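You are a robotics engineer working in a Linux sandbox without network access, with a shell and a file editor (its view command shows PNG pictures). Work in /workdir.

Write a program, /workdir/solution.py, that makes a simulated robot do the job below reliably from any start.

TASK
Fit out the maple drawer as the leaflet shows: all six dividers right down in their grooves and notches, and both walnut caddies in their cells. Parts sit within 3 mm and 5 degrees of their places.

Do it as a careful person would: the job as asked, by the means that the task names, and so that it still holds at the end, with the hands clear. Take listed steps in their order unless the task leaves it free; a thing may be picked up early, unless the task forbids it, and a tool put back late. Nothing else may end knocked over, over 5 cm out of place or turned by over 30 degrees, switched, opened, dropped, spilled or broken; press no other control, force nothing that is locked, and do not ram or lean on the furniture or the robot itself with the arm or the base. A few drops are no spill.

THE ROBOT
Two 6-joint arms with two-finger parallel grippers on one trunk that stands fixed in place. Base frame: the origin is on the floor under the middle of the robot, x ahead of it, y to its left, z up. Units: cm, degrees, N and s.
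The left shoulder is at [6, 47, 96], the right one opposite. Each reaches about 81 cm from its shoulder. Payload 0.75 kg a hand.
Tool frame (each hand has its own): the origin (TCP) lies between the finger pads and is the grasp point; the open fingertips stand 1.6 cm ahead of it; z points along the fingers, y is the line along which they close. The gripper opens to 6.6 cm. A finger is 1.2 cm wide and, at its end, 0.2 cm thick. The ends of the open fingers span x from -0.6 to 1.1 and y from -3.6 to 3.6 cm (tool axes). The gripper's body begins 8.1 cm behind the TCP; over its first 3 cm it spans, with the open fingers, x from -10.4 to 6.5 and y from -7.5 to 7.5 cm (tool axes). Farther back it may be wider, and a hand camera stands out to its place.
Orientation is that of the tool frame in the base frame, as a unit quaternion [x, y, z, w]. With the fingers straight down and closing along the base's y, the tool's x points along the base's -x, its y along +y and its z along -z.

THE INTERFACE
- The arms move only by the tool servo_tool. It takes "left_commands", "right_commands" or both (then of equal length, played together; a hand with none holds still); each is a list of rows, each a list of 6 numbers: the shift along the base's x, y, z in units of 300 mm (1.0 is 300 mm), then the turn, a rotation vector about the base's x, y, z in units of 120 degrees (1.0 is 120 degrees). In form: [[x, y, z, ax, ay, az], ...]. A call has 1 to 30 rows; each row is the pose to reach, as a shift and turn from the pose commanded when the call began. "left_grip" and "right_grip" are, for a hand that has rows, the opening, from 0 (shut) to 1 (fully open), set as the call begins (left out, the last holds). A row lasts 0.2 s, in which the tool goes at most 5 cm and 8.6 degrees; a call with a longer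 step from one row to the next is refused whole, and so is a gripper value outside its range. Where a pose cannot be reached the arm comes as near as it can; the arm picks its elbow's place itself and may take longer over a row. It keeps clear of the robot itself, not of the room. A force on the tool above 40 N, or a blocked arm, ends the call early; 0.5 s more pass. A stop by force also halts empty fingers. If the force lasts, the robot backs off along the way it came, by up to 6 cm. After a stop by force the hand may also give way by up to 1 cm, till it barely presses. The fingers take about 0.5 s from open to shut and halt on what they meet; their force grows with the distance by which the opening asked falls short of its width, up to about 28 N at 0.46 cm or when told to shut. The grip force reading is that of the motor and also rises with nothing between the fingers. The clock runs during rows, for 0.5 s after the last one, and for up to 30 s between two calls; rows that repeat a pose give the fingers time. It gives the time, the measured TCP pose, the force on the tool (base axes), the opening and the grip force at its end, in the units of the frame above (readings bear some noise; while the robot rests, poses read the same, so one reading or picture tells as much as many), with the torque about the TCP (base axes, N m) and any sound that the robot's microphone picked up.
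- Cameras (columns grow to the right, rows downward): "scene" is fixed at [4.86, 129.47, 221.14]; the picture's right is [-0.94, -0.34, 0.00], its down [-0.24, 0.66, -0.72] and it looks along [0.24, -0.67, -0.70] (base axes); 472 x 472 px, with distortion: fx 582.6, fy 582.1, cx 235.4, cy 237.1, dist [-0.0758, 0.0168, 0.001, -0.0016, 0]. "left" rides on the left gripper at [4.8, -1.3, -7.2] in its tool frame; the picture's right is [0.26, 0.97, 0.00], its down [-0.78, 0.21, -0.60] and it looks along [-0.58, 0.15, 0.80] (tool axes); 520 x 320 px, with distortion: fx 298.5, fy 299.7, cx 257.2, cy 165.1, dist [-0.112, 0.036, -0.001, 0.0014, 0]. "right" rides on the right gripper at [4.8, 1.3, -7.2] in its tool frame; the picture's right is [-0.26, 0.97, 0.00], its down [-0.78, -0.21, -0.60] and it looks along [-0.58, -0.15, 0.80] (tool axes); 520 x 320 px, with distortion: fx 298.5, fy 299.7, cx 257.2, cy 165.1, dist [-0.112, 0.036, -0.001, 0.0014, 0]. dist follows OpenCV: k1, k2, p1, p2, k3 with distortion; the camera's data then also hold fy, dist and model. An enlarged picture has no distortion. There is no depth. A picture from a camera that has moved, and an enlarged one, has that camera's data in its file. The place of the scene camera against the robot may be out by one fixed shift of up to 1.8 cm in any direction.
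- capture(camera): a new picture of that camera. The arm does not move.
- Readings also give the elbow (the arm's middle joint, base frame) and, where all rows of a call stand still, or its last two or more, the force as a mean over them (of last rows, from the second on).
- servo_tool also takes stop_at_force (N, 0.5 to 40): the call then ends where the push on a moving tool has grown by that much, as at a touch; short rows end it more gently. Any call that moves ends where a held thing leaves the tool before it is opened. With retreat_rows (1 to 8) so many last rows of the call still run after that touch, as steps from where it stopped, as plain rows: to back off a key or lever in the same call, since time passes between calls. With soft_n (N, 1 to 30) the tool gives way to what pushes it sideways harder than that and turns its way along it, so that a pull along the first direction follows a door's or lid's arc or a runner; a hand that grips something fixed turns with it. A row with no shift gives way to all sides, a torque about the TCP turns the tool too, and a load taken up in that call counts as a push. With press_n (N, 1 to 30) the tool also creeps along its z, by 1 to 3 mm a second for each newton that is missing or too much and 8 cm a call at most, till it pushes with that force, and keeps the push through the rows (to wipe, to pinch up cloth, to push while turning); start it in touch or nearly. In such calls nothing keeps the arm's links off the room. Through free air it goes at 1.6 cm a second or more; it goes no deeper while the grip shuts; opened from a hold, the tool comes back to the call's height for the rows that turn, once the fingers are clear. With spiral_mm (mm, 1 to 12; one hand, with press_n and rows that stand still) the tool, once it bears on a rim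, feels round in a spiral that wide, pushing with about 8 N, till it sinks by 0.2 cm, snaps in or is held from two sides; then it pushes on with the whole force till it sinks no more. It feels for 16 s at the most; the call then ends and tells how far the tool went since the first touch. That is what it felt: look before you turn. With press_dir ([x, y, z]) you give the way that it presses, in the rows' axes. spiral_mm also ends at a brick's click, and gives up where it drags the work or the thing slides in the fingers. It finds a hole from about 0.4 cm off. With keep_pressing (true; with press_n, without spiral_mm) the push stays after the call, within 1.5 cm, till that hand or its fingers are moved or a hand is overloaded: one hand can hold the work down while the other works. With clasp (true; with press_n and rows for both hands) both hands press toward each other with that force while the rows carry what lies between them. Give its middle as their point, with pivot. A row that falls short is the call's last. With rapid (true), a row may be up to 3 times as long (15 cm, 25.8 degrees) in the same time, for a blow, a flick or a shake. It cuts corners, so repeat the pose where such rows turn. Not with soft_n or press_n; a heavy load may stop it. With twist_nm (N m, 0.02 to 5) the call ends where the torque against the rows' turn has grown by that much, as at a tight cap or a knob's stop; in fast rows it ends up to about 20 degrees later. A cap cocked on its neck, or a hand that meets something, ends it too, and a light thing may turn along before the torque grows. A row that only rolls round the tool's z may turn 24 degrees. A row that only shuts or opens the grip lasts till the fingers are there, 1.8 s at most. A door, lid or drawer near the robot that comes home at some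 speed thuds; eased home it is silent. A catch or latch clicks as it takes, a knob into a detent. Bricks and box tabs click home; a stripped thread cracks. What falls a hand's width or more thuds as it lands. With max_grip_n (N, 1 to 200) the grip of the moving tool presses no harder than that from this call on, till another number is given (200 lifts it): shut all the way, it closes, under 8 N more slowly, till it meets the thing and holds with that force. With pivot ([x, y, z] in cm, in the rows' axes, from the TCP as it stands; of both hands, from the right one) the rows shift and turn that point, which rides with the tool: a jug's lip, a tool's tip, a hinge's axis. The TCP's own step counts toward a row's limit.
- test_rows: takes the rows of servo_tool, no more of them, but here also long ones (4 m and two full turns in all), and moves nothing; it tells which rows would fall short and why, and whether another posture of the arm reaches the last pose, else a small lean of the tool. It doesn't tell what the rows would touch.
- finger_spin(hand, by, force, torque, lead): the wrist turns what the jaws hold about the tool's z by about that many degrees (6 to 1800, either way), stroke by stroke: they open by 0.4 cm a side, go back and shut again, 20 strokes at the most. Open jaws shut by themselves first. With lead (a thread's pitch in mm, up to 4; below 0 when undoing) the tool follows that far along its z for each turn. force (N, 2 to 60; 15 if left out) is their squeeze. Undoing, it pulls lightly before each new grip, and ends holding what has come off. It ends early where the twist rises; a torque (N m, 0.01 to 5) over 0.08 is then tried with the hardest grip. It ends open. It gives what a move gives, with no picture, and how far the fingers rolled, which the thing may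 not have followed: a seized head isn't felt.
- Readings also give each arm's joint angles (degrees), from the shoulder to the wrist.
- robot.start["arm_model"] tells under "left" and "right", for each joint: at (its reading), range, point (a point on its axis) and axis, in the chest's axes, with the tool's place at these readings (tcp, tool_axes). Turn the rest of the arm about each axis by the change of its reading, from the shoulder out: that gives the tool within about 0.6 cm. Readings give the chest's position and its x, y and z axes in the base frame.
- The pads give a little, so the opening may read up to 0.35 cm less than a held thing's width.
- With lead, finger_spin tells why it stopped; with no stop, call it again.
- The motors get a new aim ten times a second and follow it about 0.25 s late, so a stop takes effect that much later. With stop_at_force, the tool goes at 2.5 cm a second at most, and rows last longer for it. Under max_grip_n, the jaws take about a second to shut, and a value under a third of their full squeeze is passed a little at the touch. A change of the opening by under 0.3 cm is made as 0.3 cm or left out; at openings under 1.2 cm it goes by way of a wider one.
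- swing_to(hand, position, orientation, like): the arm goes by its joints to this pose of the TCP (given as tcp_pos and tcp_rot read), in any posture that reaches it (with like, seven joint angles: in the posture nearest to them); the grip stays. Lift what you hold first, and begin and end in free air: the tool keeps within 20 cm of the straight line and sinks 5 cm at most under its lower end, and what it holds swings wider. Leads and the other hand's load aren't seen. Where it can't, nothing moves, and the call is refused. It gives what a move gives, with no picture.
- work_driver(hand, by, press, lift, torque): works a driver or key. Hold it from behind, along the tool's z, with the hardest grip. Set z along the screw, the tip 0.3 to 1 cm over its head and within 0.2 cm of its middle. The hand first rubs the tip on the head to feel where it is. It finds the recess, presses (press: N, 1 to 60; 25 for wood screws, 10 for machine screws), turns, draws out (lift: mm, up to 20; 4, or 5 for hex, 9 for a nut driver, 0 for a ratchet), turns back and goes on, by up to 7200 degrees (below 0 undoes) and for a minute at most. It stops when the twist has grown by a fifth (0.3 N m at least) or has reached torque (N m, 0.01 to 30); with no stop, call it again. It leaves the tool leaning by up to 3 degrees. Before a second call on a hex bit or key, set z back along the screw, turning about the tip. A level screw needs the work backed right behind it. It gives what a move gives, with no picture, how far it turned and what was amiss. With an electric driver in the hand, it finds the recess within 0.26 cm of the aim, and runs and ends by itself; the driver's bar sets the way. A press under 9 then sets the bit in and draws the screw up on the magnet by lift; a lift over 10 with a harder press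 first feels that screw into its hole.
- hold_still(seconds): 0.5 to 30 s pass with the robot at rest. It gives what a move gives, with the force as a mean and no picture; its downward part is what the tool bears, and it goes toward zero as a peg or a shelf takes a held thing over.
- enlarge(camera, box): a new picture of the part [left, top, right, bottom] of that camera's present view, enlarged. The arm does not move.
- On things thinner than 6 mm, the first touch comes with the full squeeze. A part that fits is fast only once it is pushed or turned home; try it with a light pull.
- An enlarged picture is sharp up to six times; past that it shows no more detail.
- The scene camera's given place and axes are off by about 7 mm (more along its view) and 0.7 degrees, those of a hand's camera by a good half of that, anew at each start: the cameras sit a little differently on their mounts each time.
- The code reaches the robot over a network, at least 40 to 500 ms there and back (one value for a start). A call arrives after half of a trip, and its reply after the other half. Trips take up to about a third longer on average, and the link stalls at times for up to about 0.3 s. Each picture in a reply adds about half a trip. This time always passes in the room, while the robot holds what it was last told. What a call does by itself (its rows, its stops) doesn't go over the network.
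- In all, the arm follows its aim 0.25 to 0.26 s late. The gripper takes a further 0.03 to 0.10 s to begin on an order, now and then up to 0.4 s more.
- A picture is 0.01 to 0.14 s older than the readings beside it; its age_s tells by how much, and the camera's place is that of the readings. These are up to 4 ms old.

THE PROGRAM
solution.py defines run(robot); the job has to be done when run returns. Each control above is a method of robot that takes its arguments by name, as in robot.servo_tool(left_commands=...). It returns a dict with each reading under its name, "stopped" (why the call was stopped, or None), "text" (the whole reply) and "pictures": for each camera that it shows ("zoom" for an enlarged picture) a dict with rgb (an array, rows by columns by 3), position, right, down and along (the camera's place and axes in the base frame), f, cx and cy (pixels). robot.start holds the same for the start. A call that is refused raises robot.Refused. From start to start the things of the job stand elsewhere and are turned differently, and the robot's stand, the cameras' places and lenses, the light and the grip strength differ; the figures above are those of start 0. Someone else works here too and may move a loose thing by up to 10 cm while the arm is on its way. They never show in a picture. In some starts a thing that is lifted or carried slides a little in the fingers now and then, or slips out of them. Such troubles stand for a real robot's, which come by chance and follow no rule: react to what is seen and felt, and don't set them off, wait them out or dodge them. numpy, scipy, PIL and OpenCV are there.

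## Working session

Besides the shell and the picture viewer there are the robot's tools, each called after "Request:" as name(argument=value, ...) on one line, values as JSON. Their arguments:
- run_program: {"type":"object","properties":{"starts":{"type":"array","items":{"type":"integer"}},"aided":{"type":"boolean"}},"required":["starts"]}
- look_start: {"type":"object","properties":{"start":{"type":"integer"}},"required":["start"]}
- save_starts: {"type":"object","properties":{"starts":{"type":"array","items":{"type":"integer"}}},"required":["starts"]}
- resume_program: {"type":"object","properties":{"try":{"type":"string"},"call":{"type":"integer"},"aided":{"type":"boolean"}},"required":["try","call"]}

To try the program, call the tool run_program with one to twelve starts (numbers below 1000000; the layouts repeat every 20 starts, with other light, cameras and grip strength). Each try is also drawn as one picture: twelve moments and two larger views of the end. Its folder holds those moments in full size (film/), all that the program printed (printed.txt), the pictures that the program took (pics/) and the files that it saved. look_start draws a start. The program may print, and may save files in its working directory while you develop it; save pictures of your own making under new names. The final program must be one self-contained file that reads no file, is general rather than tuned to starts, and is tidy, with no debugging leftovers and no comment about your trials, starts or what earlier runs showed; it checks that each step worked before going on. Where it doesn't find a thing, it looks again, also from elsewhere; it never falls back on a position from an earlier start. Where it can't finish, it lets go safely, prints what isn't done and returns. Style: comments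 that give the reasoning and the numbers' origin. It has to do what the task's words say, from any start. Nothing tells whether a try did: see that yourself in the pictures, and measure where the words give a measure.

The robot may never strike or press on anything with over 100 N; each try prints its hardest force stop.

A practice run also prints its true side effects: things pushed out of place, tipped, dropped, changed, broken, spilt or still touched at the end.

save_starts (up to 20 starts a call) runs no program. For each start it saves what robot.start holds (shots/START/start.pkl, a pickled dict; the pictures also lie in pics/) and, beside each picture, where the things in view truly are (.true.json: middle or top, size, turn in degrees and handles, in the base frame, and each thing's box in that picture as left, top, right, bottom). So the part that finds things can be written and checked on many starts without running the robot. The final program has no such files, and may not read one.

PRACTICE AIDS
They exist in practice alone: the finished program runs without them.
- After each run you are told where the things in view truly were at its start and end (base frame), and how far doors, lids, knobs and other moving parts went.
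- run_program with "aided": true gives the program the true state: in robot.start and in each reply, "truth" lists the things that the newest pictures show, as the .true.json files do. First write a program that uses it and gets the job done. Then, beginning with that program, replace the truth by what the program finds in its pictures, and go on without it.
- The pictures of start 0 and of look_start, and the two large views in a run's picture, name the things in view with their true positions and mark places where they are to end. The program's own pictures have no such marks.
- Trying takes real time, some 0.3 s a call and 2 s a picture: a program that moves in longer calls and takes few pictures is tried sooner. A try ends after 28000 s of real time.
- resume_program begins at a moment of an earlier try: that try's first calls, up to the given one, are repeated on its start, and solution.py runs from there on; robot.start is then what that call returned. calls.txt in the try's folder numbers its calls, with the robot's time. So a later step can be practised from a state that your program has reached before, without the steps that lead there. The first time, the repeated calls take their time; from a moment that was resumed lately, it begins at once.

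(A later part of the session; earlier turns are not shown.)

View /workdir/pics/m0.png

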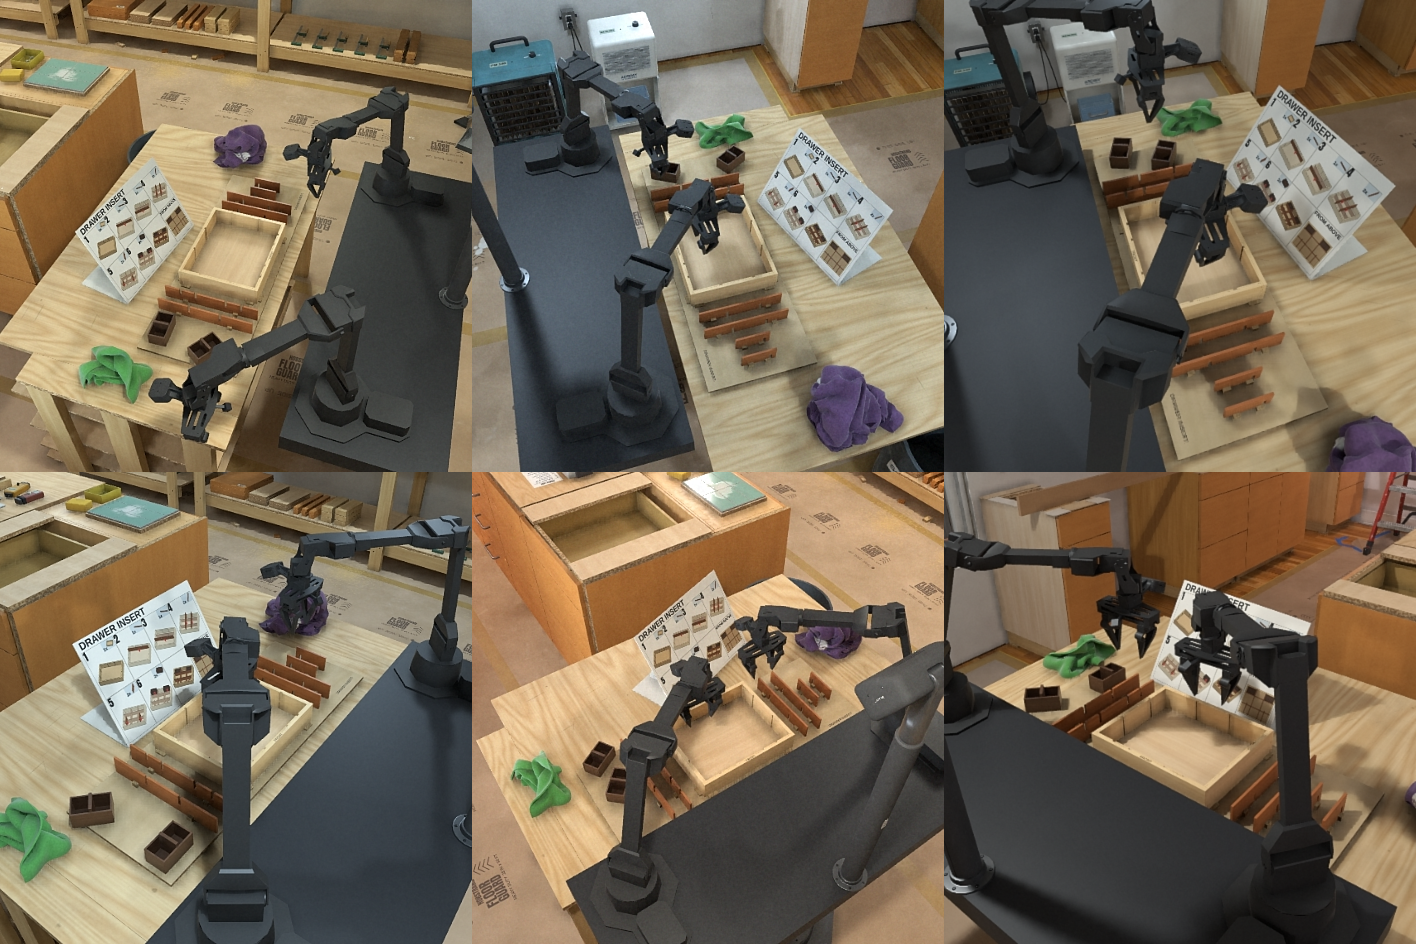

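```bash
cd /workdir; python3 -c "
import json,pickle
import numpy as np
for s in range(20):
    d=json.load(open(f'shots/{s}/pics/000_scene.true.json'))
    st=pickle.load(open(f'shots/{s}/start.pkl','rb'))
    P=st['pictures']
    print(s, 'L',st['left_tcp_pos'],'R',st['right_tcp_pos'],'scene',P['scene']['position'],P['scene']['f'],P['scene']['rgb'].shape, P['left']['f'],P['left']['rgb'].shape, st['arm_model']['left']['point'][1], st['chest position'])
    for t in d['things']:
        if 'divider' in t['name'] or 'board' in t['name']:
            if t['yaw'] not in (0,-90) or t['tilt']: print('   ODD',t)
            continue
        print('    ',t['name'],t['centre'],t.get('yaw'),t.get('tilt'))
"
```

```text
0 L [33.2, 70.85, 99.74] R [26.96, -10.48, 107.28] scene [  4.86 129.47 221.14] 582.6 (472, 472, 3) 298.5 (320, 520, 3) [6.0, 47.0, 0.0] [-0.02, 0.01, 95.99]
     walnut caddy [46.6, 38.0, 78.0] 57.0 0
     walnut caddy [62.0, 35.3, 78.0] -86.0 0
     maple drawer [51.5, -1.5, 78.4] -90.0 0
1 L [26.74, 11.26, 107.41] R [32.51, -13.7, 100.49] scene [   9.39 -107.2   224.69] 582.6 (472, 472, 3) 298.5 (320, 520, 3) [6.0, 47.0, 0.0] [-0.0, -0.01, 96.02]
     walnut caddy [33.3, 36.6, 78.0] 150.0 0
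     walnut caddy [57.2, 36.0, 78.0] -149.0 0
     maple drawer [41.5, -1.5, 78.4] -90.0 0
2 L [32.73, 26.06, 109.23] R [34.75, -5.43, 97.53] scene [ 17.05 -51.32 162.43] 428.1 (472, 472, 3) 298.5 (320, 520, 3) [6.0, 47.0, 0.0] [-0.02, 0.0, 96.03]
     walnut caddy [29.0, 50.1, 78.0] 70.0 0
     walnut caddy [41.0, 44.8, 78.0] 60.0 0
     maple drawer [36.5, 8.5, 78.4] -90.0 0
     drawer leaflet [69.5, 15.9, 87.3] -80.0 0
3 L [33.41, 11.53, 97.71] R [36.11, -20.93, 102.38] scene [-21.72  85.38 175.6 ] 550.4 (472, 472, 3) 298.5 (320, 520, 3) [6.0, 47.0, 0.0] [0.0, 0.0, 96.02]
     walnut caddy [30.7, 36.8, 78.0] -89.0 0
     walnut caddy [51.2, 39.7, 78.0] 47.0 0
     maple drawer [41.5, -1.5, 78.4] -90.0 0
     drawer leaflet [70.4, -2.8, 87.3] -91.0 0
4 L [33.97, 9.63, 97.65] R [38.67, -15.47, 97.66] scene [-51.63  63.83 220.89] 582.6 (472, 472, 3) 298.5 (320, 520, 3) [6.0, 47.0, 0.0] [-0.02, 0.0, 96.0]
     walnut caddy [39.0, 34.2, 78.0] -43.0 0
     walnut caddy [50.7, 34.8, 78.0] 121.0 0
     maple drawer [36.5, -1.5, 78.4] -90.0 0
     drawer leaflet [71.3, -11.5, 87.3] -69.0 0
5 L [33.5, 11.31, 101.26] R [33.31, -11.61, 97.71] scene [-48.19 -70.2  160.47] 582.6 (472, 472, 3) 298.5 (320, 520, 3) [6.0, 47.0, 0.0] [0.0, 0.01, 96.01]
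     walnut caddy [29.6, 40.7, 78.0] 136.0 0
     walnut caddy [48.1, 34.7, 78.0] -179.0 0
     maple drawer [36.5, -1.5, 78.4] -90.0 0
     drawer leaflet [66.7, 6.7, 87.3] -95.0 0
6 L [39.36, 30.46, 100.54] R [35.06, -1.88, 97.49] scene [-23.31 106.59 161.02] 571.8 (472, 472, 3) 298.5 (320, 520, 3) [6.0, 47.0, 0.0] [0.02, 0.01, 95.99]
     walnut caddy [30.1, 49.4, 78.0] 45.0 0
     walnut caddy [44.2, 54.5, 78.0] -80.0 0
     maple drawer [36.5, 13.5, 78.4] -90.0 0
     drawer leaflet [68.9, 8.3, 87.3] -97.0 0
7 L [41.72, 32.58, 103.02] R [28.5, -4.39, 106.42] scene [ -1.83  80.06 195.2 ] 534.4 (472, 472, 3) 298.5 (320, 520, 3) [6.0, 47.0, 0.0] [-0.01, -0.0, 96.0]
     walnut caddy [34.8, 53.2, 77.9] 75.0 14
     walnut caddy [49.5, 48.6, 78.0] 16.0 0
     maple drawer [41.5, 8.5, 78.4] -90.0 0
     polishing cloth [59.9, 62.5, 76.6] None None
8 L [31.65, 15.94, 108.24] R [33.77, -9.91, 97.66] scene [  3.3   83.52 194.78] 544.9 (472, 472, 3) 298.5 (320, 520, 3) [6.0, 47.0, 0.0] [-0.01, -0.0, 96.0]
     walnut caddy [30.3, 44.2, 78.0] -125.0 0
     walnut caddy [47.0, 39.8, 78.0] -5.0 0
     maple drawer [36.5, 3.5, 78.4] -90.0 0
     drawer leaflet [70.4, -8.3, 87.3] -104.0 0
9 L [27.51, 8.97, 105.87] R [32.42, -13.95, 100.68] scene [  3.41 -48.5  166.28] 404.8 (472, 472, 3) 298.5 (320, 520, 3) [6.0, 47.0, 0.0] [0.01, -0.0, 96.0]
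     walnut caddy [31.9, 41.4, 78.0] -105.0 0
     walnut caddy [49.6, 39.9, 78.0] 95.0 0
     maple drawer [41.5, -1.5, 78.4] -90.0 0
10 L [33.87, 24.67, 109.2] R [27.95, -7.16, 106.36] scene [-22.31  78.83 188.53] 551.7 (472, 472, 3) 298.5 (320, 520, 3) [6.0, 47.0, 0.0] [-0.0, -0.02, 96.0]
     walnut caddy [28.5, 47.3, 78.0] -74.0 0
     walnut caddy [49.5, 42.6, 78.0] -117.0 0
     maple drawer [36.5, 3.5, 78.4] -90.0 0
11 L [34.79, 5.45, 97.54] R [33.4, -25.19, 108.22] scene [  3.27  90.51 178.96] 582.6 (472, 472, 3) 298.5 (320, 520, 3) [6.0, 47.0, 0.0] [-0.01, 0.01, 95.99]
     walnut caddy [30.2, 33.9, 78.0] -71.0 0
     walnut caddy [41.9, 33.4, 78.0] 142.0 0
     maple drawer [36.5, -6.5, 78.4] -90.0 0
     drawer leaflet [70.1, -22.1, 87.3] -104.0 0
12 L [32.97, 12.78, 103.94] R [37.57, -18.1, 97.74] scene [ 52.4   83.79 150.29] 416.0 (472, 472, 3) 298.5 (320, 520, 3) [6.0, 47.0, 0.0] [-0.0, 0.01, 96.0]
     walnut caddy [46.9, 44.1, 77.7] 120.0 11
     walnut caddy [58.2, 39.0, 78.0] -34.0 0
     maple drawer [51.5, -1.5, 78.4] -90.0 0
13 L [36.08, 33.36, 100.11] R [34.95, -3.26, 97.53] scene [ -22.89 -104.92  195.13] 582.6 (472, 472, 3) 298.5 (320, 520, 3) [6.0, 47.0, 0.0] [-0.0, 0.01, 96.03]
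     walnut caddy [31.0, 55.0, 78.0] 160.0 0
     walnut caddy [50.4, 51.8, 78.0] 28.0 0
     maple drawer [36.5, 13.5, 78.4] -90.0 0
     drawer leaflet [64.1, 15.1, 87.3] -91.0 0
14 L [33.41, 25.18, 108.65] R [34.86, -4.48, 97.56] scene [ -2.58 -84.85 166.14] 582.6 (472, 472, 3) 298.5 (320, 520, 3) [6.0, 47.0, 0.0] [-0.02, 0.01, 96.01]
     walnut caddy [32.7, 51.5, 78.0] -29.0 0
     walnut caddy [48.5, 45.2, 78.0] 22.0 0
     maple drawer [36.5, 8.5, 78.4] -90.0 0
     drawer leaflet [66.4, 18.9, 87.3] -90.0 0
15 L [31.68, 15.88, 105.83] R [26.21, -12.15, 107.57] scene [-41.72  85.27 218.06] 582.6 (472, 472, 3) 298.5 (320, 520, 3) [6.0, 47.0, 0.0] [-0.01, 0.01, 96.0]
     walnut caddy [31.5, 42.2, 78.0] 12.0 0
     walnut caddy [47.7, 34.7, 78.0] -18.0 0
     maple drawer [36.5, -1.5, 78.4] -90.0 0
16 L [32.14, 14.71, 105.95] R [33.15, -11.92, 97.71] scene [ 22.31 -48.   164.99] 450.1 (472, 472, 3) 298.5 (320, 520, 3) [6.0, 47.0, 0.0] [0.0, 0.01, 95.99]
     walnut caddy [33.2, 43.5, 78.0] -86.0 0
     walnut caddy [51.1, 40.4, 78.0] 100.0 0
     maple drawer [41.5, 3.5, 78.4] -90.0 0
17 L [32.37, 31.39, 106.62] R [35.02, -1.08, 97.47] scene [  3.41  69.76 163.32] 425.3 (472, 472, 3) 298.5 (320, 520, 3) [6.0, 47.0, 0.0] [-0.01, -0.0, 96.01]
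     walnut caddy [37.1, 57.4, 78.0] -34.0 0
     walnut caddy [53.1, 52.4, 78.0] -96.0 0
     maple drawer [41.5, 13.5, 78.4] -90.0 0
18 L [33.42, 11.41, 100.17] R [32.47, -13.9, 103.74] scene [ 19.03  93.9  179.18] 582.6 (472, 472, 3) 298.5 (320, 520, 3) [6.0, 47.0, 0.0] [-0.01, 0.01, 96.01]
     walnut caddy [42.8, 35.7, 78.0] 60.0 0
     walnut caddy [60.3, 40.0, 78.0] 38.0 0
     maple drawer [51.5, -1.5, 78.4] -90.0 0
19 L [39.79, 32.43, 102.09] R [34.03, -9.03, 97.66] scene [-22.78 118.5  211.05] 582.6 (472, 472, 3) 298.5 (320, 520, 3) [6.0, 47.0, 0.0] [-0.01, 0.0, 96.01]
     walnut caddy [27.1, 44.0, 78.0] -94.0 0
     walnut caddy [46.1, 46.4, 78.0] -105.0 0
     maple drawer [36.5, 8.5, 78.4] -90.0 0
     drawer leaflet [70.3, 14.3, 87.3] -105.0 0
     polishing cloth [54.9, 62.5, 76.6] None None
```

View /workdir/pics/m6.png

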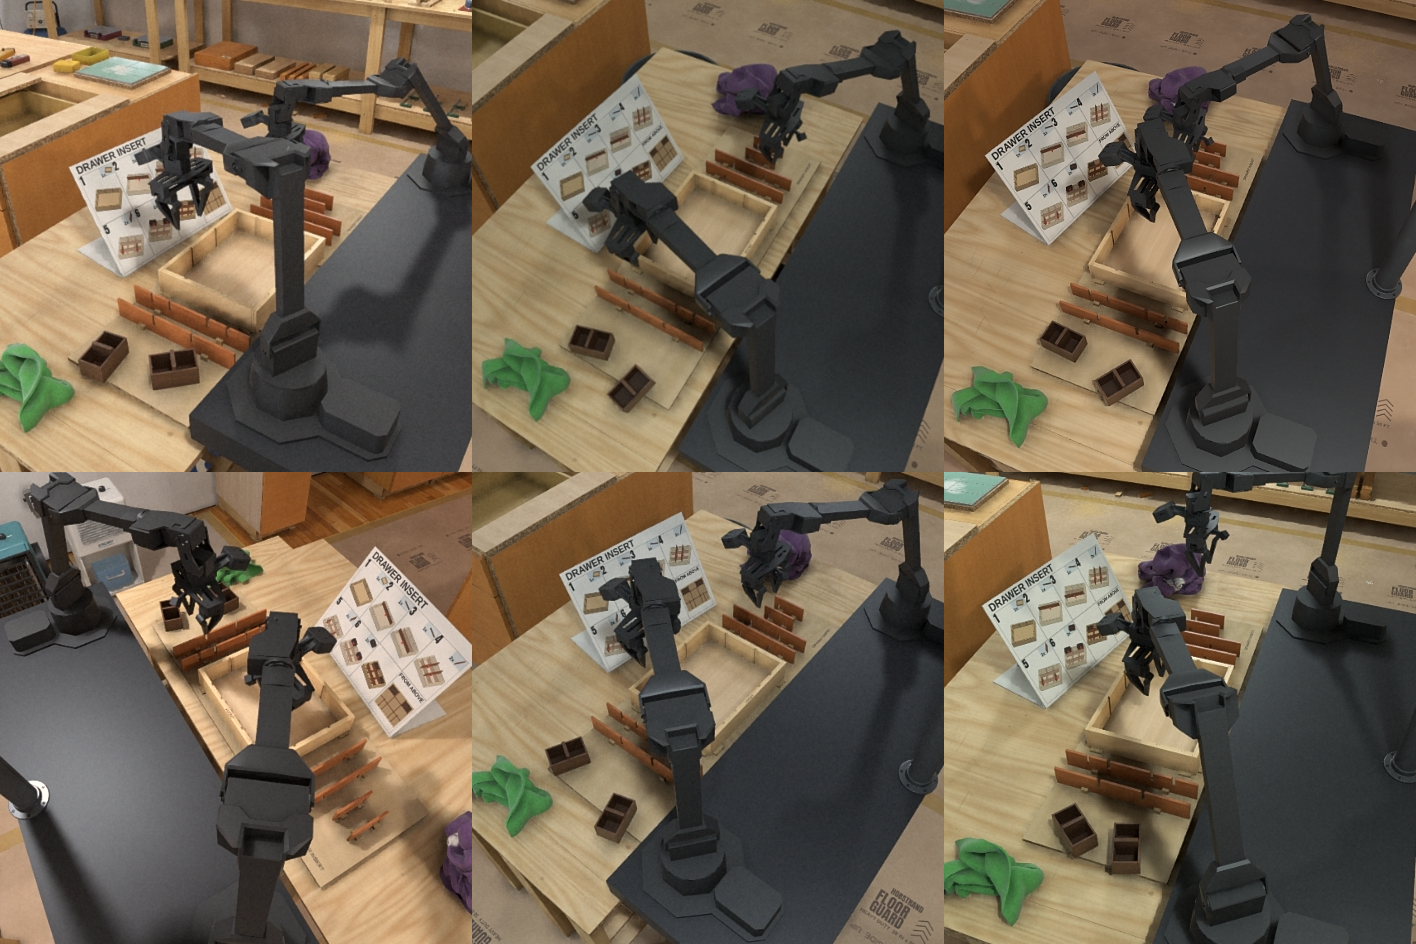

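View /workdir/pics/m12.png

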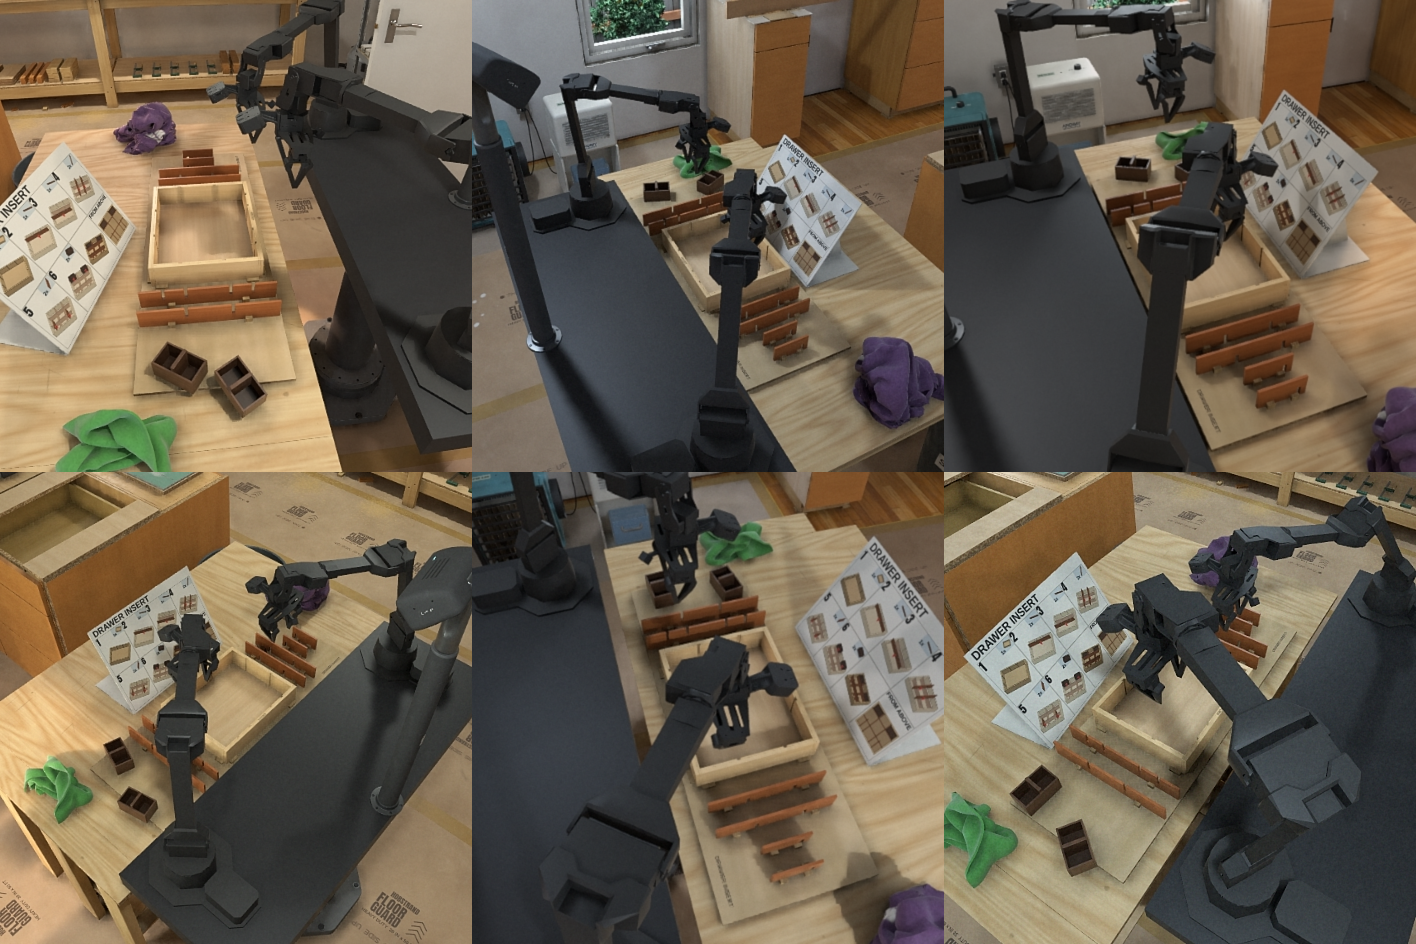

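```bash
cd /workdir; cat > solution.py <<'E'
import numpy as np
def run(robot):
    r=robot.enlarge(camera="scene", box=[70,150,200,310])
    print(r["text"]); print({k:(v if k!='rgb' else v.shape) for k,v in r["pictures"]["zoom"].items()})
    for b in ([75,190,155,270],[115,160,195,240],[85,230,165,310],[120,205,200,285],[170,200,290,320],[140,270,260,370],[210,165,300,235]):
        r=robot.enlarge(camera="scene", box=b)
    r=robot.servo_tool(right_commands=[[0.05,0,0,0,0,0]])
    print(r["text"]); print(r.keys(), r["pictures"].keys())
    r=robot.hold_still(seconds=0.5)
    print(r["text"])
    r=robot.test_rows(right_commands=[[1.0,0,-0.8,0,0,0],[2.0,0,-0.8,0,0,0]])
    print(r["text"]); print(r.keys())
    print([m for m in dir(robot) if not m.startswith('_')])
E
```

```text
(no output)
```

Request:
run_program(starts=[0], aided=true)

```text
start 0: the program ran to its end; ended at 6 s after 11 calls; force stops 0; side effects: none; picture: runs/003_start0/film.png
truly, at the start (base frame, cm): four-notch divider middle [51.5, 21.0, 77.7], turned 0.0 degrees; long two-notch divider middle [51.5, 26.5, 77.7], turned 0.0 degrees; cross divider middle [51.5, -24.0, 77.7], turned 0.0 degrees; short divider middle [51.5, -35.0, 77.7], turned 0.0 degrees; walnut caddy middle [46.6, 38.0, 78.0], turned 57.0 degrees; cross divider middle [51.5, -29.5, 77.7], turned 0.0 degrees; short divider middle [51.5, -40.5, 77.7], turned 0.0 degrees; walnut caddy middle [62.0, 35.3, 78.0], turned -86.0 degrees; maple drawer middle [51.5, -1.5, 78.4], turned -90.0 degrees; drawer kit board middle [51.5, -1.5, 75.2], turned -90.0 degrees
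truly, at the end (base frame, cm): four-notch divider middle [51.5, 21.0, 77.7], turned 0.0 degrees; long two-notch divider middle [51.5, 26.5, 77.7], turned 0.0 degrees; cross divider middle [51.5, -24.0, 77.7], turned 0.0 degrees; short divider middle [51.5, -35.0, 77.7], turned 0.0 degrees; walnut caddy middle [46.6, 38.0, 78.0], turned 57.0 degrees; cross divider middle [51.5, -29.5, 77.7], turned 0.0 degrees; short divider middle [51.5, -40.5, 77.7], turned 0.0 degrees; walnut caddy middle [62.0, 35.3, 78.0], turned -86.0 degrees; maple drawer middle [51.5, -1.5, 78.4], turned -90.0 degrees; drawer kit board middle [51.5, -1.5, 75.2], turned -90.0 degrees
ay([  4.86, 129.47, 221.14]), 'right': array([-0.9417, -0.3364,  0.    ]), 'down': array([-0.2351,  0.6581, -0.7153]), 'along': array([ 0.2407, -0.6736, -0.6988]), 'f': 1705.7, 'cx': 531.5, 'cy': 257.0, 'age_s': 0.038, 'rgb': (472, 472, 3)}
time_s: 3.9
left_tcp_pos: [33.19, 70.86, 99.75]
left_tcp_rot: [-0.002, 1.0, -0.009, -0.011]
left_force: [0.1, -0.4, -0.6]
left_wrist_torque: [-0.01, -0.03, -0.01]
left_opening: 6.6
left_gripper_force: 0.0
left_joint angles: [-41.3, 2.7, 0.0, 98.8, -0.1, 80.1, -41.1]
left_elbow: [11.5, 51.82, 125.68]
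right_tcp_pos: [28.22, -10.63, 107.28]
right_tcp_rot: [-0.001, 1.0, -0.008, -0.005]
right_force: [-1.8, -3.4, -1.8]
right_wrist_torque: [0.03, 0.02, -0.05]
right_opening: 6.6
right_gripper_force: 0.0
right_joint angles: [58.6, 14.4, 0.0, 68.6, 0.1, 98.2, 58.4]
right_elbow: [12.9, -35.7, 123.59]
right joints allow a turn about the tool's z of: [110.0, -230.0]
chest position: [-0.02, 0.01, 95.99]
chest axes: [[1.0, 0.0, 0.0], [0.0, 1.0, 0.0], [0.0, 0.0, 1.0]]
dict_keys(['stopped', 'text', 'time_s', 'left_tcp_pos', 'left_tcp_rot', 'left_force', 'left_wrist_torque', 'left_opening', 'left_gripper_force', 'left_joint angles', 'left_elbow', 'right_tcp_pos', 'right_tcp_rot', 'right_force', 'right_wrist_torque', 'right_opening', 'right_gripper_force', 'right_joint angles', 'right_elbow', "right joints allow a turn about the tool's z of", 'chest position', 'chest axes', 'truth', 'pictures']) dict_keys([])
time_s: 5.2
left_tcp_pos: [33.2, 70.86, 99.75]
left_tcp_rot: [-0.002, 1.0, -0.009, -0.011]
left_force: [-0.8, -1.1, 0.4]
left_mean force: [-0.2, -0.19, -0.36]
left_wrist_torque: [0.01, -0.03, 0.01]
left_opening: 6.6
left_gripper_force: 0.0
left_joint angles: [-41.3, 2.7, 0.0, 98.8, -0.1, 80.1, -41.1]
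left_elbow: [11.5, 51.82, 125.68]
right_tcp_pos: [28.24, -10.61, 107.3]
right_tcp_rot: [-0.001, 1.0, -0.008, -0.005]
right_force: [-2.7, -3.8, -1.3]
right_mean force: [-1.86, -3.3, -1.81]
right_wrist_torque: [-0.01, -0.04, -0.05]
right_opening: 6.6
right_gripper_force: 0.1
right_joint angles: [58.6, 14.4, 0.0, 68.5, 0.1, 98.2, 58.4]
right_elbow: [12.9, -35.7, 123.59]
chest position: [-0.02, 0.01, 95.99]
chest axes: [[1.0, 0.0, 0.0], [0.0, 1.0, 0.0], [0.0, 0.0, 1.0]]
right hand would fall short: row 1, 2 (row 1: joint 2 at its end (1 is at the shoulder); short by 6.9 cm and 0.0 degrees; no clear posture reaches the last pose from here)
dict_keys(['stopped', 'text', 'right hand would fall short', 'truth', 'pictures'])
['Refused', 'start']
```

```bash
cd /workdir; ls -R runs/003_start0; cat runs/003_start0/calls.txt; python3 -c "
from PIL import Image
import glob
fs=sorted(glob.glob('runs/003_start0/pics/*zoom*.png'))
print(fs)
W=Image.new('RGB',(472*4,472*2))
for i,f in enumerate(fs): W.paste(Image.open(f),((i%4)*472,(i//4)*472))
W.save('pics/z.png')
"
```

```text
runs/003_start0:
calls.txt
film
film.png
pics
printed.txt
solution.py

runs/003_start0/film:
00_0s.png
01_0s.png
02_0s.png
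03_5s.png
04_5s.png
05_5s.png
06_5s.png
07_5s.png
08_5s.png
09_6s.png
10_6s.png
11_6s.png

runs/003_start0/pics:
000_left.json
000_left.png
000_right.json
000_right.png
000_scene.json
000_scene.png
001_zoom.json
001_zoom.png
002_zoom.json
002_zoom.png
003_zoom.json
003_zoom.png
004_zoom.json
004_zoom.png
005_zoom.json
005_zoom.png
006_zoom.json
006_zoom.png
007_zoom.json
007_zoom.png
008_zoom.json
008_zoom.png
1 0.1 s enlarge
2 0.5 s enlarge
3 0.9 s enlarge
4 1.3 s enlarge
5 1.7 s enlarge
6 2.1 s enlarge
7 2.5 s enlarge
8 2.9 s enlarge
9 3.9 s servo_tool
10 5.2 s hold_still
11 5.5 s test_rows
['runs/003_start0/pics/001_zoom.png', 'runs/003_start0/pics/002_zoom.png', 'runs/003_start0/pics/003_zoom.png', 'runs/003_start0/pics/004_zoom.png', 'runs/003_start0/pics/005_zoom.png', 'runs/003_start0/pics/006_zoom.png', 'runs/003_start0/pics/007_zoom.png', 'runs/003_start0/pics/008_zoom.png']
```

View /workdir/pics/z.png

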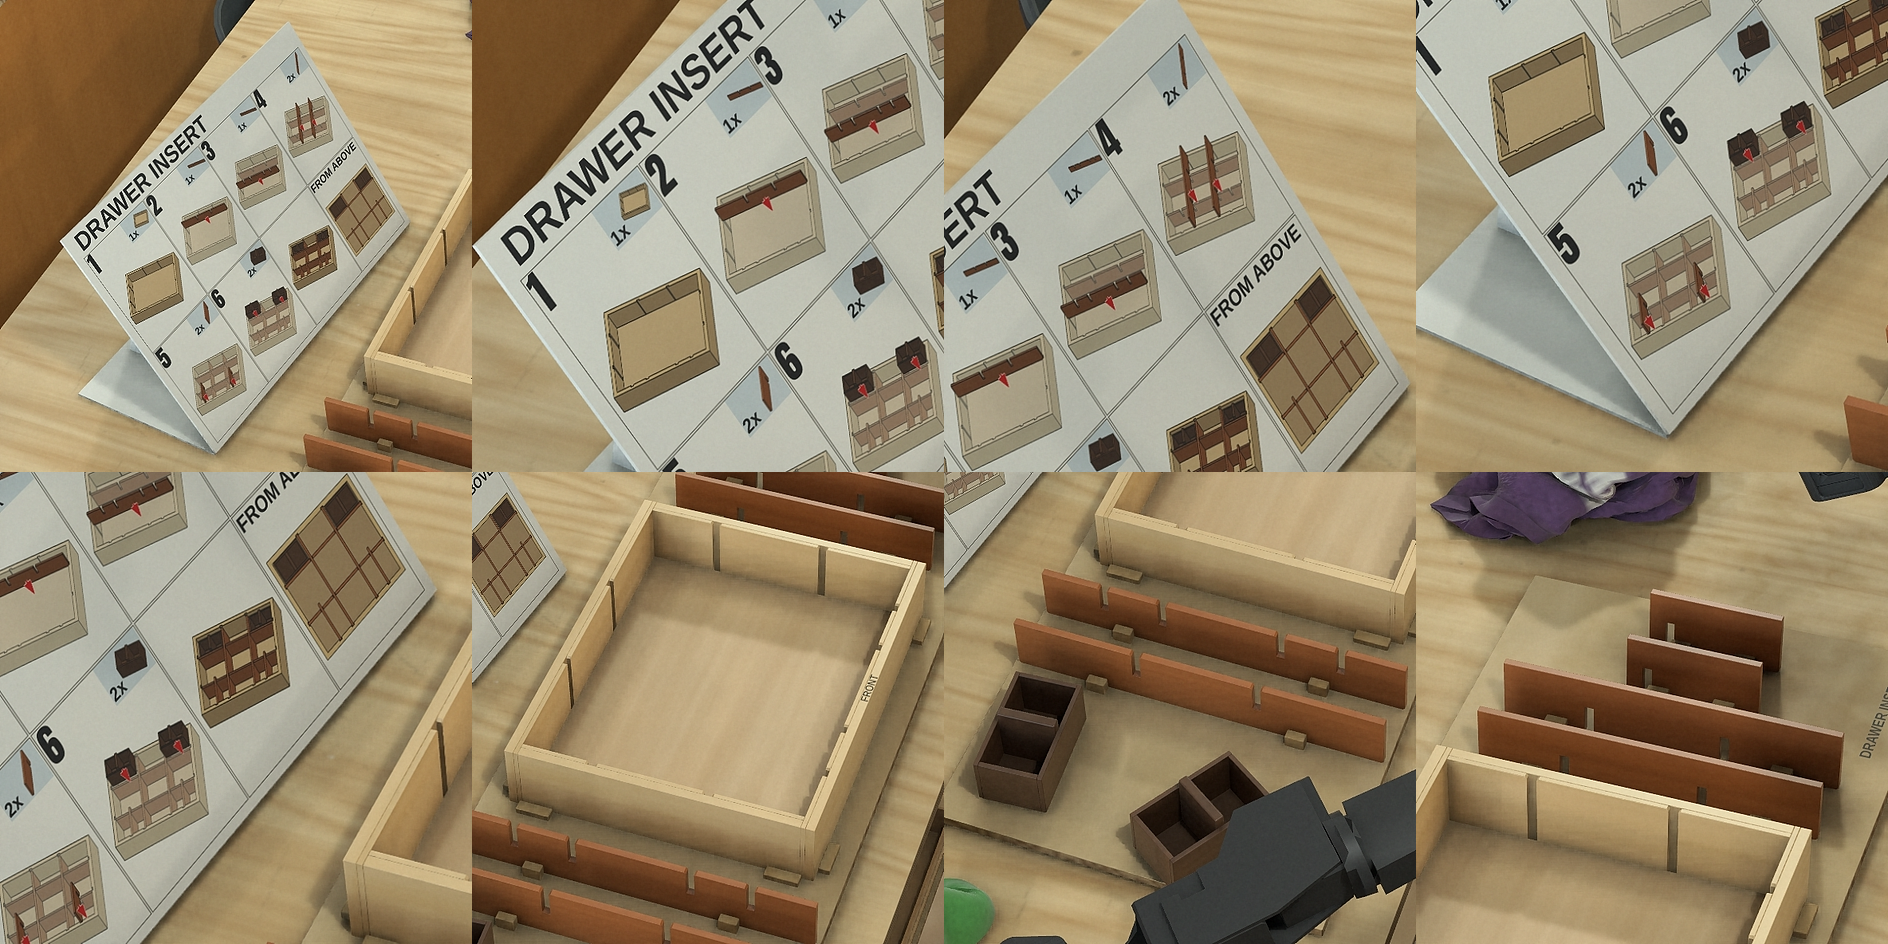

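View /workdir/runs/003_start0/film.png

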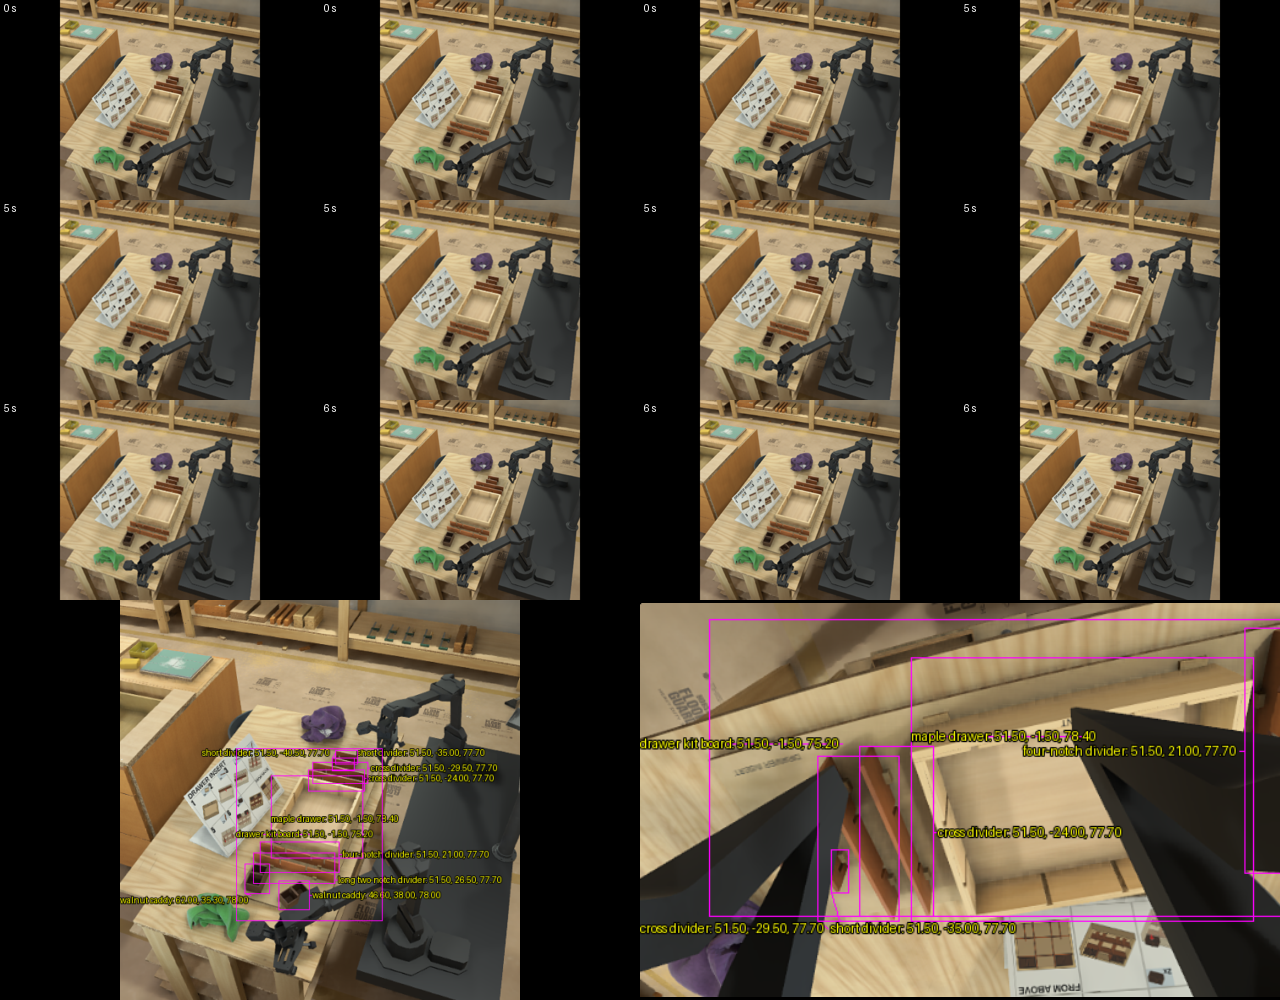

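```bash
mkdir -p /workdir/dev; cd /workdir/dev; python3 -c "import numpy, scipy, cv2, PIL; print(numpy.__version__, scipy.__version__, cv2.__version__)"; python3 -c "import matplotlib; print(matplotlib.__version__)"
cat > base0.py <<'E'
import numpy as np, cv2, pickle, time
from scipy.spatial.transform import Rotation as Rot
def rv2R(v): return Rot.from_rotvec(v).as_matrix()
def R2rv(R): return Rot.from_matrix(R).as_rotvec()
def Rz(d): return rv2R([0,0,np.radians(d)])
def Ry(d): return rv2R([0,np.radians(d),0])
def Rx(d): return rv2R([np.radians(d),0,0])
DOWN=np.diag([-1.,1,-1])
def hand_R(az,tilt=0,roll=0): return Rz(az)@Ry(-tilt)@DOWN@Rz(roll)
class Arm:
    def __init__(s,robot,name,log):
        s.robot,s.name,s.log=robot,name,log
        s.read(robot.start); s.pc,s.Rc=s.p.copy(),s.R.copy()
    def read(s,r):
        s.p=np.array(r[s.name+'_tcp_pos'],float); s.R=Rot.from_quat(r[s.name+'_tcp_rot']).as_matrix()
        s.q=np.array(r[s.name+'_joint angles']); s.f=np.array(r[s.name+'_force']); s.r=r
    def go(s,p,R=None,step=3.5,astep=7,hold=0,**kw):
        R=s.Rc if R is None else R
        p=np.array(p,float)
        while True:
            d=p-s.pc; a=R2rv(R@s.Rc.T)
            n=max(1,int(np.ceil(max(np.linalg.norm(d)/step,np.degrees(np.linalg.norm(a))/astep))))
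            m=min(n,30-hold)
            rows=[list(np.r_[d*k/n/30,np.degrees(a)*k/n/120]) for k in range(1,m+1)]
            rows+=[rows[-1]]*hold
            r=s.robot.servo_tool(**{s.name+'_commands':rows},**kw)
            s.pc=s.pc+d*m/n; s.Rc=rv2R(a*m/n)@s.Rc
            s.read(r)
            s.log.append(dict(kind='move',hand=s.name,pc=s.pc.copy(),Rc=s.Rc.copy(),r={k:v for k,v in r.items() if k not in('pictures',)}))
            if r['stopped']: print('STOP',r['stopped'])
            if m==n or r['stopped']: return r
    def snap(s,box=None,tag=''):
        r=s.robot.capture(camera=s.name) if box is None else s.robot.enlarge(camera=s.name,box=box)
        s.log.append(dict(kind='pic',hand=s.name,tag=tag,pc=s.pc.copy(),Rc=s.Rc.copy(),r=s.r,pic=list(r['pictures'].values())[0],truth=r.get('truth'),text=r['text']))
        return r
E
cat > e1.py <<'E'
def run(robot):
    log=[]; L=Arm(robot,'left',log); Rr=Arm(robot,'right',log)
    t=time.time()
    bx,by=41.5,-1.5
    Rr.go([30,-40,105],hand_R(0,0))
    L.go([33,15,105],hand_R(0,0))
    for p,az,ti in [([33,8,100],-45,0),([33,5,92],-45,0),([36,5,88],0,0),([40,12,88],-90,10),([38,2,88],-135,0),([34,20,92],0,0),([41,30,88],-90,20),([41,33,90],-90,0),([30,36,90],0,-25),([50,38,88],0,-25),([45,36,86],0,10)]:
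        L.go(p,hand_R(az,ti),hold=2); r=L.snap(); L.snap([0,0,520,320])
        print(p,az,ti,L.p,L.q,time.time()-t)
    print(r['text'])
    L.go([30,40,105],hand_R(0,0))
    for p,az,ti in [([33,-12,100],45,0),([33,-8,92],45,0),([40,-14,88],90,10),([38,-6,88],135,0),([41,-44,86],90,25),([41,-34,88],90,15),([34,-32,92],0,0),([41,-20,88],-90+180,0)]:
        Rr.go(p,hand_R(az,ti),hold=2); Rr.snap(); Rr.snap([0,0,520,320])
        print(p,az,ti,Rr.p,Rr.q,time.time()-t)
    pickle.dump(dict(log=log,start=robot.start),open('log.pkl','wb'))
E
cat base0.py e1.py > ../solution.py
```

```text
2.3.5 1.16.1 4.12.0
Traceback (most recent call last):
  File "<string>", line 1, in <module>
    import matplotlib; print(matplotlib.__version__)
    ^^^^^^^^^^^^^^^^^
ModuleNotFoundError: No module named 'matplotlib'
```

Request:
run_program(starts=[3], aided=true)

```text
start 3: the program ran to its end; ended at 66 s after 60 calls; force stops 0; side effects: none; picture: runs/004_start3/film.png
truly, at the start (base frame, cm): four-notch divider middle [41.5, 21.0, 77.7], turned 0.0 degrees; long two-notch divider middle [41.5, 26.5, 77.7], turned 0.0 degrees; cross divider middle [41.5, -24.0, 77.7], turned 0.0 degrees; short divider middle [41.5, -35.0, 77.7], turned 0.0 degrees; walnut caddy middle [30.7, 36.8, 78.0], turned -89.0 degrees; cross divider middle [41.5, -29.5, 77.7], turned 0.0 degrees; short divider middle [41.5, -40.5, 77.7], turned 0.0 degrees; walnut caddy middle [51.2, 39.7, 78.0], turned 47.0 degrees; maple drawer middle [41.5, -1.5, 78.4], turned -90.0 degrees; drawer kit board middle [41.5, -1.5, 75.2], turned -90.0 degrees; drawer leaflet middle [70.4, -2.8, 87.3], turned -91.0 degrees
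truly, at the end (base frame, cm): four-notch divider middle [41.5, 21.0, 77.7], turned 0.0 degrees; long two-notch divider middle [41.5, 26.5, 77.7], turned 0.0 degrees; cross divider middle [41.5, -24.0, 77.7], turned 0.0 degrees; short divider middle [41.5, -35.0, 77.7], turned 0.0 degrees; walnut caddy middle [30.7, 36.8, 78.0], turned -89.0 degrees; cross divider middle [41.5, -29.5, 77.7], turned 0.0 degrees; short divider middle [41.5, -40.5, 77.7], turned 0.0 degrees; walnut caddy middle [51.2, 39.7, 78.0], turned 47.0 degrees; maple drawer middle [41.5, -1.5, 78.4], turned -90.0 degrees; drawer kit board middle [41.5, -1.5, 75.2], turned -90.0 degrees; drawer leaflet middle [70.4, -2.8, 87.3], turned -91.0 degrees; polishing cloth middle [59.9, 52.5, 76.6], its own corners [[65.7, 60.1, 74.4], [61.5, 50.5, 74.2], [50.4, 59.9, 74.4], [70.0, 47.7, 75.1]], 21% lying open
[33, 8, 100] -45 0 [ 33.13   8.29 100.16] [54.6 23.5  0.  68.3  0.8 88.6 10.3] 5.656524419784546
[33, 5, 92] -45 0 [33.34  5.16 92.54] [56.5 31.   0.  70.8  0.8 78.1 11.3] 7.946499347686768
[36, 5, 88] 0 0 [35.56  5.11 88.04] [54.8 36.5  0.  70.1  0.  73.7 54. ] 10.809930324554443
[40, 12, 88] -90 10 [39.67 11.9  87.47] [ 42.6  28.7   0.   85.6  10.1  61.6 -52. ] 14.879299879074097
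[38, 2, 88] -135 0 [37.82  2.38 88.07] [ 54.1  46.9   0.   51.1   1.1  84.6 -80.3] 17.82017207145691
[34, 20, 92] 0 0 [33.7  19.82 91.93] [ 44.4  10.9   0.  103.6   0.2  65.5  43.5] 23.093520641326904
[41, 30, 88] -90 20 [40.44 29.81 88.29] [ 16.2  11.9   0.  112.9  25.2  54.3 -88.7] 27.108837604522705
[41, 33, 90] -90 0 [40.53 33.29 89.57] [ 20.9  11.8   0.  107.4   1.6  63.7 -69.7] 29.886044025421143
[30, 36, 90] 0 -25 [29.97 35.82 90.28] [ 18.7   6.7   0.  117.3   8.5  80.   15. ] 34.09039044380188
[50, 38, 88] 0 -25 [49.9  37.87 88.23] [ 9.6 41.6  0.  64.3  5.  99.1  9.5] 37.3336968421936
[45, 36, 86] 0 10 [44.91 36.18 85.74] [ 16.5  14.5   0.  112.7  -2.9  43.7  18.4] 40.42887830734253
taken
[33, -12, 100] 45 0 [ 32.98 -11.95  99.93] [52.1 17.   0.  78.9  0.8 84.3  7.6] 46.33514428138733
[33, -8, 92] 45 0 [33.12 -8.07 92.5 ] [54.8 25.8  0.  79.6  0.8 74.4  9.5] 49.38116526603699
[40, -14, 88] 90 10 [ 39.79 -14.02  87.82] [ 40.6  25.4   0.   90.4  10.3  59.2 -54.2] 53.65101766586304
[38, -6, 88] 135 0 [37.75 -6.34 87.99] [ 51.7  38.5   0.   66.6   0.9  77.  -83.2] 57.606181383132935
[41, -44, 86] 90 25 [ 40.65 -43.75  85.78] [  -8.7   14.3    0.   117.1   29.8   58.5 -116.7] 61.87032222747803
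[41, -34, 88] 90 15 [ 40.34 -34.37  87.51] [ 11.6  11.4   0.  114.3  19.2  55.6 -89.4] 65.17995190620422
[34, -32, 92] 0 0 [ 33.61 -32.34  91.76] [ 27.7  -1.5   0.  120.2   0.5  61.9  27.4] 69.5565276145935
[41, -20, 88] 90 0 [ 40.6  -20.28  87.94] [ 37.2  23.3   0.   93.    1.1  65.2 -52.5] 74.61427354812622
```

```bash
cd /workdir; ls runs/*/ | tail -20
```

```text
runs/002_start1/:
pics

runs/003_start0/:
calls.txt
film
film.png
pics
printed.txt
solution.py

runs/004_start3/:
calls.txt
film
film.png
log.pkl
pics
printed.txt
solution.py
```

```bash
cd /workdir/dev; cat > mont.py <<'E'
import sys,numpy as np
from PIL import Image, ImageDraw
def montage(ims,cols,out,labels=None):
    ims=[Image.fromarray(i) if isinstance(i,np.ndarray) else i for i in ims]
    w=max(i.width for i in ims); h=max(i.height for i in ims)
    W=Image.new('RGB',(w*cols,h*((len(ims)+cols-1)//cols)))
    d=ImageDraw.Draw(W)
    for k,i in enumerate(ims):
        W.paste(i,((k%cols)*w,(k//cols)*h))
        d.text(((k%cols)*w+3,(k//cols)*h+3),str(labels[k] if labels else k),fill=(255,255,0))
    W.save(out)
if __name__=='__main__':
    montage([Image.open(f) for f in sys.argv[3:]],int(sys.argv[1]),sys.argv[2],[f.split('/')[-1] for f in sys.argv[3:]])
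E
python3 -c "
import pickle
from mont import montage
L=pickle.load(open('../runs/004_start3/log.pkl','rb'))['log']
P=[l for l in L if l['kind']=='pic']
print({k:(v if k!='rgb' else v.shape) for k,v in P[1]['pic'].items()})
montage([p['pic']['rgb'] for p in P[1::2]][:12],3,'../pics/a.png')
montage([p['pic']['rgb'] for p in P[1::2]][12:]+[P[-2]['pic']['rgb']],3,'../pics/b.png')
print(P[3]['truth'])
"
```

```text
{'position': array([ 28.88,  10.74, 107.49]), 'right': array([ 0.4927,  0.8701, -0.01  ]), 'down': array([ 0.7084, -0.3943,  0.5853]), 'along': array([ 0.5055, -0.2955, -0.8107]), 'f': 273.3, 'cx': 258.3, 'cy': 164.1, 'age_s': 0.048, 'rgb': (321, 520, 3)}
[{'name': 'four-notch divider', 'centre': [41.5, 21.0, 77.7], 'size': [31.3, 0.6, 5.0], 'yaw': 0.0, 'tilt': 0, 'foot_top_z': [75.2, 80.2]}, {'name': 'long two-notch divider', 'centre': [41.5, 26.5, 77.7], 'size': [31.3, 0.6, 5.0], 'yaw': 0.0, 'tilt': 0, 'foot_top_z': [75.2, 80.2]}, {'name': 'cross divider', 'centre': [41.5, -24.0, 77.7], 'size': [25.3, 0.6, 5.0], 'yaw': 0.0, 'tilt': 0, 'foot_top_z': [75.2, 80.2]}, {'name': 'short divider', 'centre': [41.5, -35.0, 77.7], 'size': [10.1, 0.6, 5.0], 'yaw': 0.0, 'tilt': 0, 'foot_top_z': [75.2, 80.2]}, {'name': 'walnut caddy', 'centre': [30.7, 36.8, 78.0], 'size': [9.3, 5.6, 5.6], 'yaw': -89.0, 'tilt': 0, 'foot_top_z': [75.2, 80.8]}, {'name': 'cross divider', 'centre': [41.5, -29.5, 77.7], 'size': [25.3, 0.6, 5.0], 'yaw': 0.0, 'tilt': 0, 'foot_top_z': [75.2, 80.2]}, {'name': 'short divider', 'centre': [41.5, -40.5, 77.7], 'size': [10.1, 0.6, 5.0], 'yaw': 0.0, 'tilt': 0, 'foot_top_z': [75.2, 80.2]}, {'name': 'walnut caddy', 'centre': [51.2, 39.7, 78.0], 'size': [9.3, 5.6, 5.6], 'yaw': 47.0, 'tilt': 0, 'foot_top_z': [75.2, 80.8]}, {'name': 'maple drawer', 'centre': [41.5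, -1.5, 78.4], 'size': [33.0, 27.0, 6.4], 'yaw': -90.0, 'tilt': 0, 'foot_top_z': [75.2, 81.6]}, {'name': 'drawer kit board', 'centre': [41.5, -1.5, 75.2], 'size': [88.0, 32.0, 2.4], 'yaw': -90.0, 'tilt': 0, 'foot_top_z': [74.0, 76.4]}, {'name': 'drawer leaflet', 'centre': [70.4, -2.8, 87.3], 'size': [42.0, 19.3, 26.5], 'yaw': -91.0, 'tilt': 0, 'foot_top_z': [74.0, 100.5]}, {'name': 'purple t-shirt', 'centre': [58.7, -60.8, 78.4], 'corners': [[68.8, -52.4, 74.2], [51.2, -54.5, 80.1], [51.6, -69.8, 74.3], [73.5, -67.3, 74.7]], 'top_z': 88.4, 'own_corners': [[59.5, -70.2, 74.3], [56.9, -59.8, 74.2], [71.6, -68.9, 75.2], [52.8, -67.7, 74.1]], 'lies_open': 0.12, 'neck': [61.9, -49.8, 74.5]}]
```

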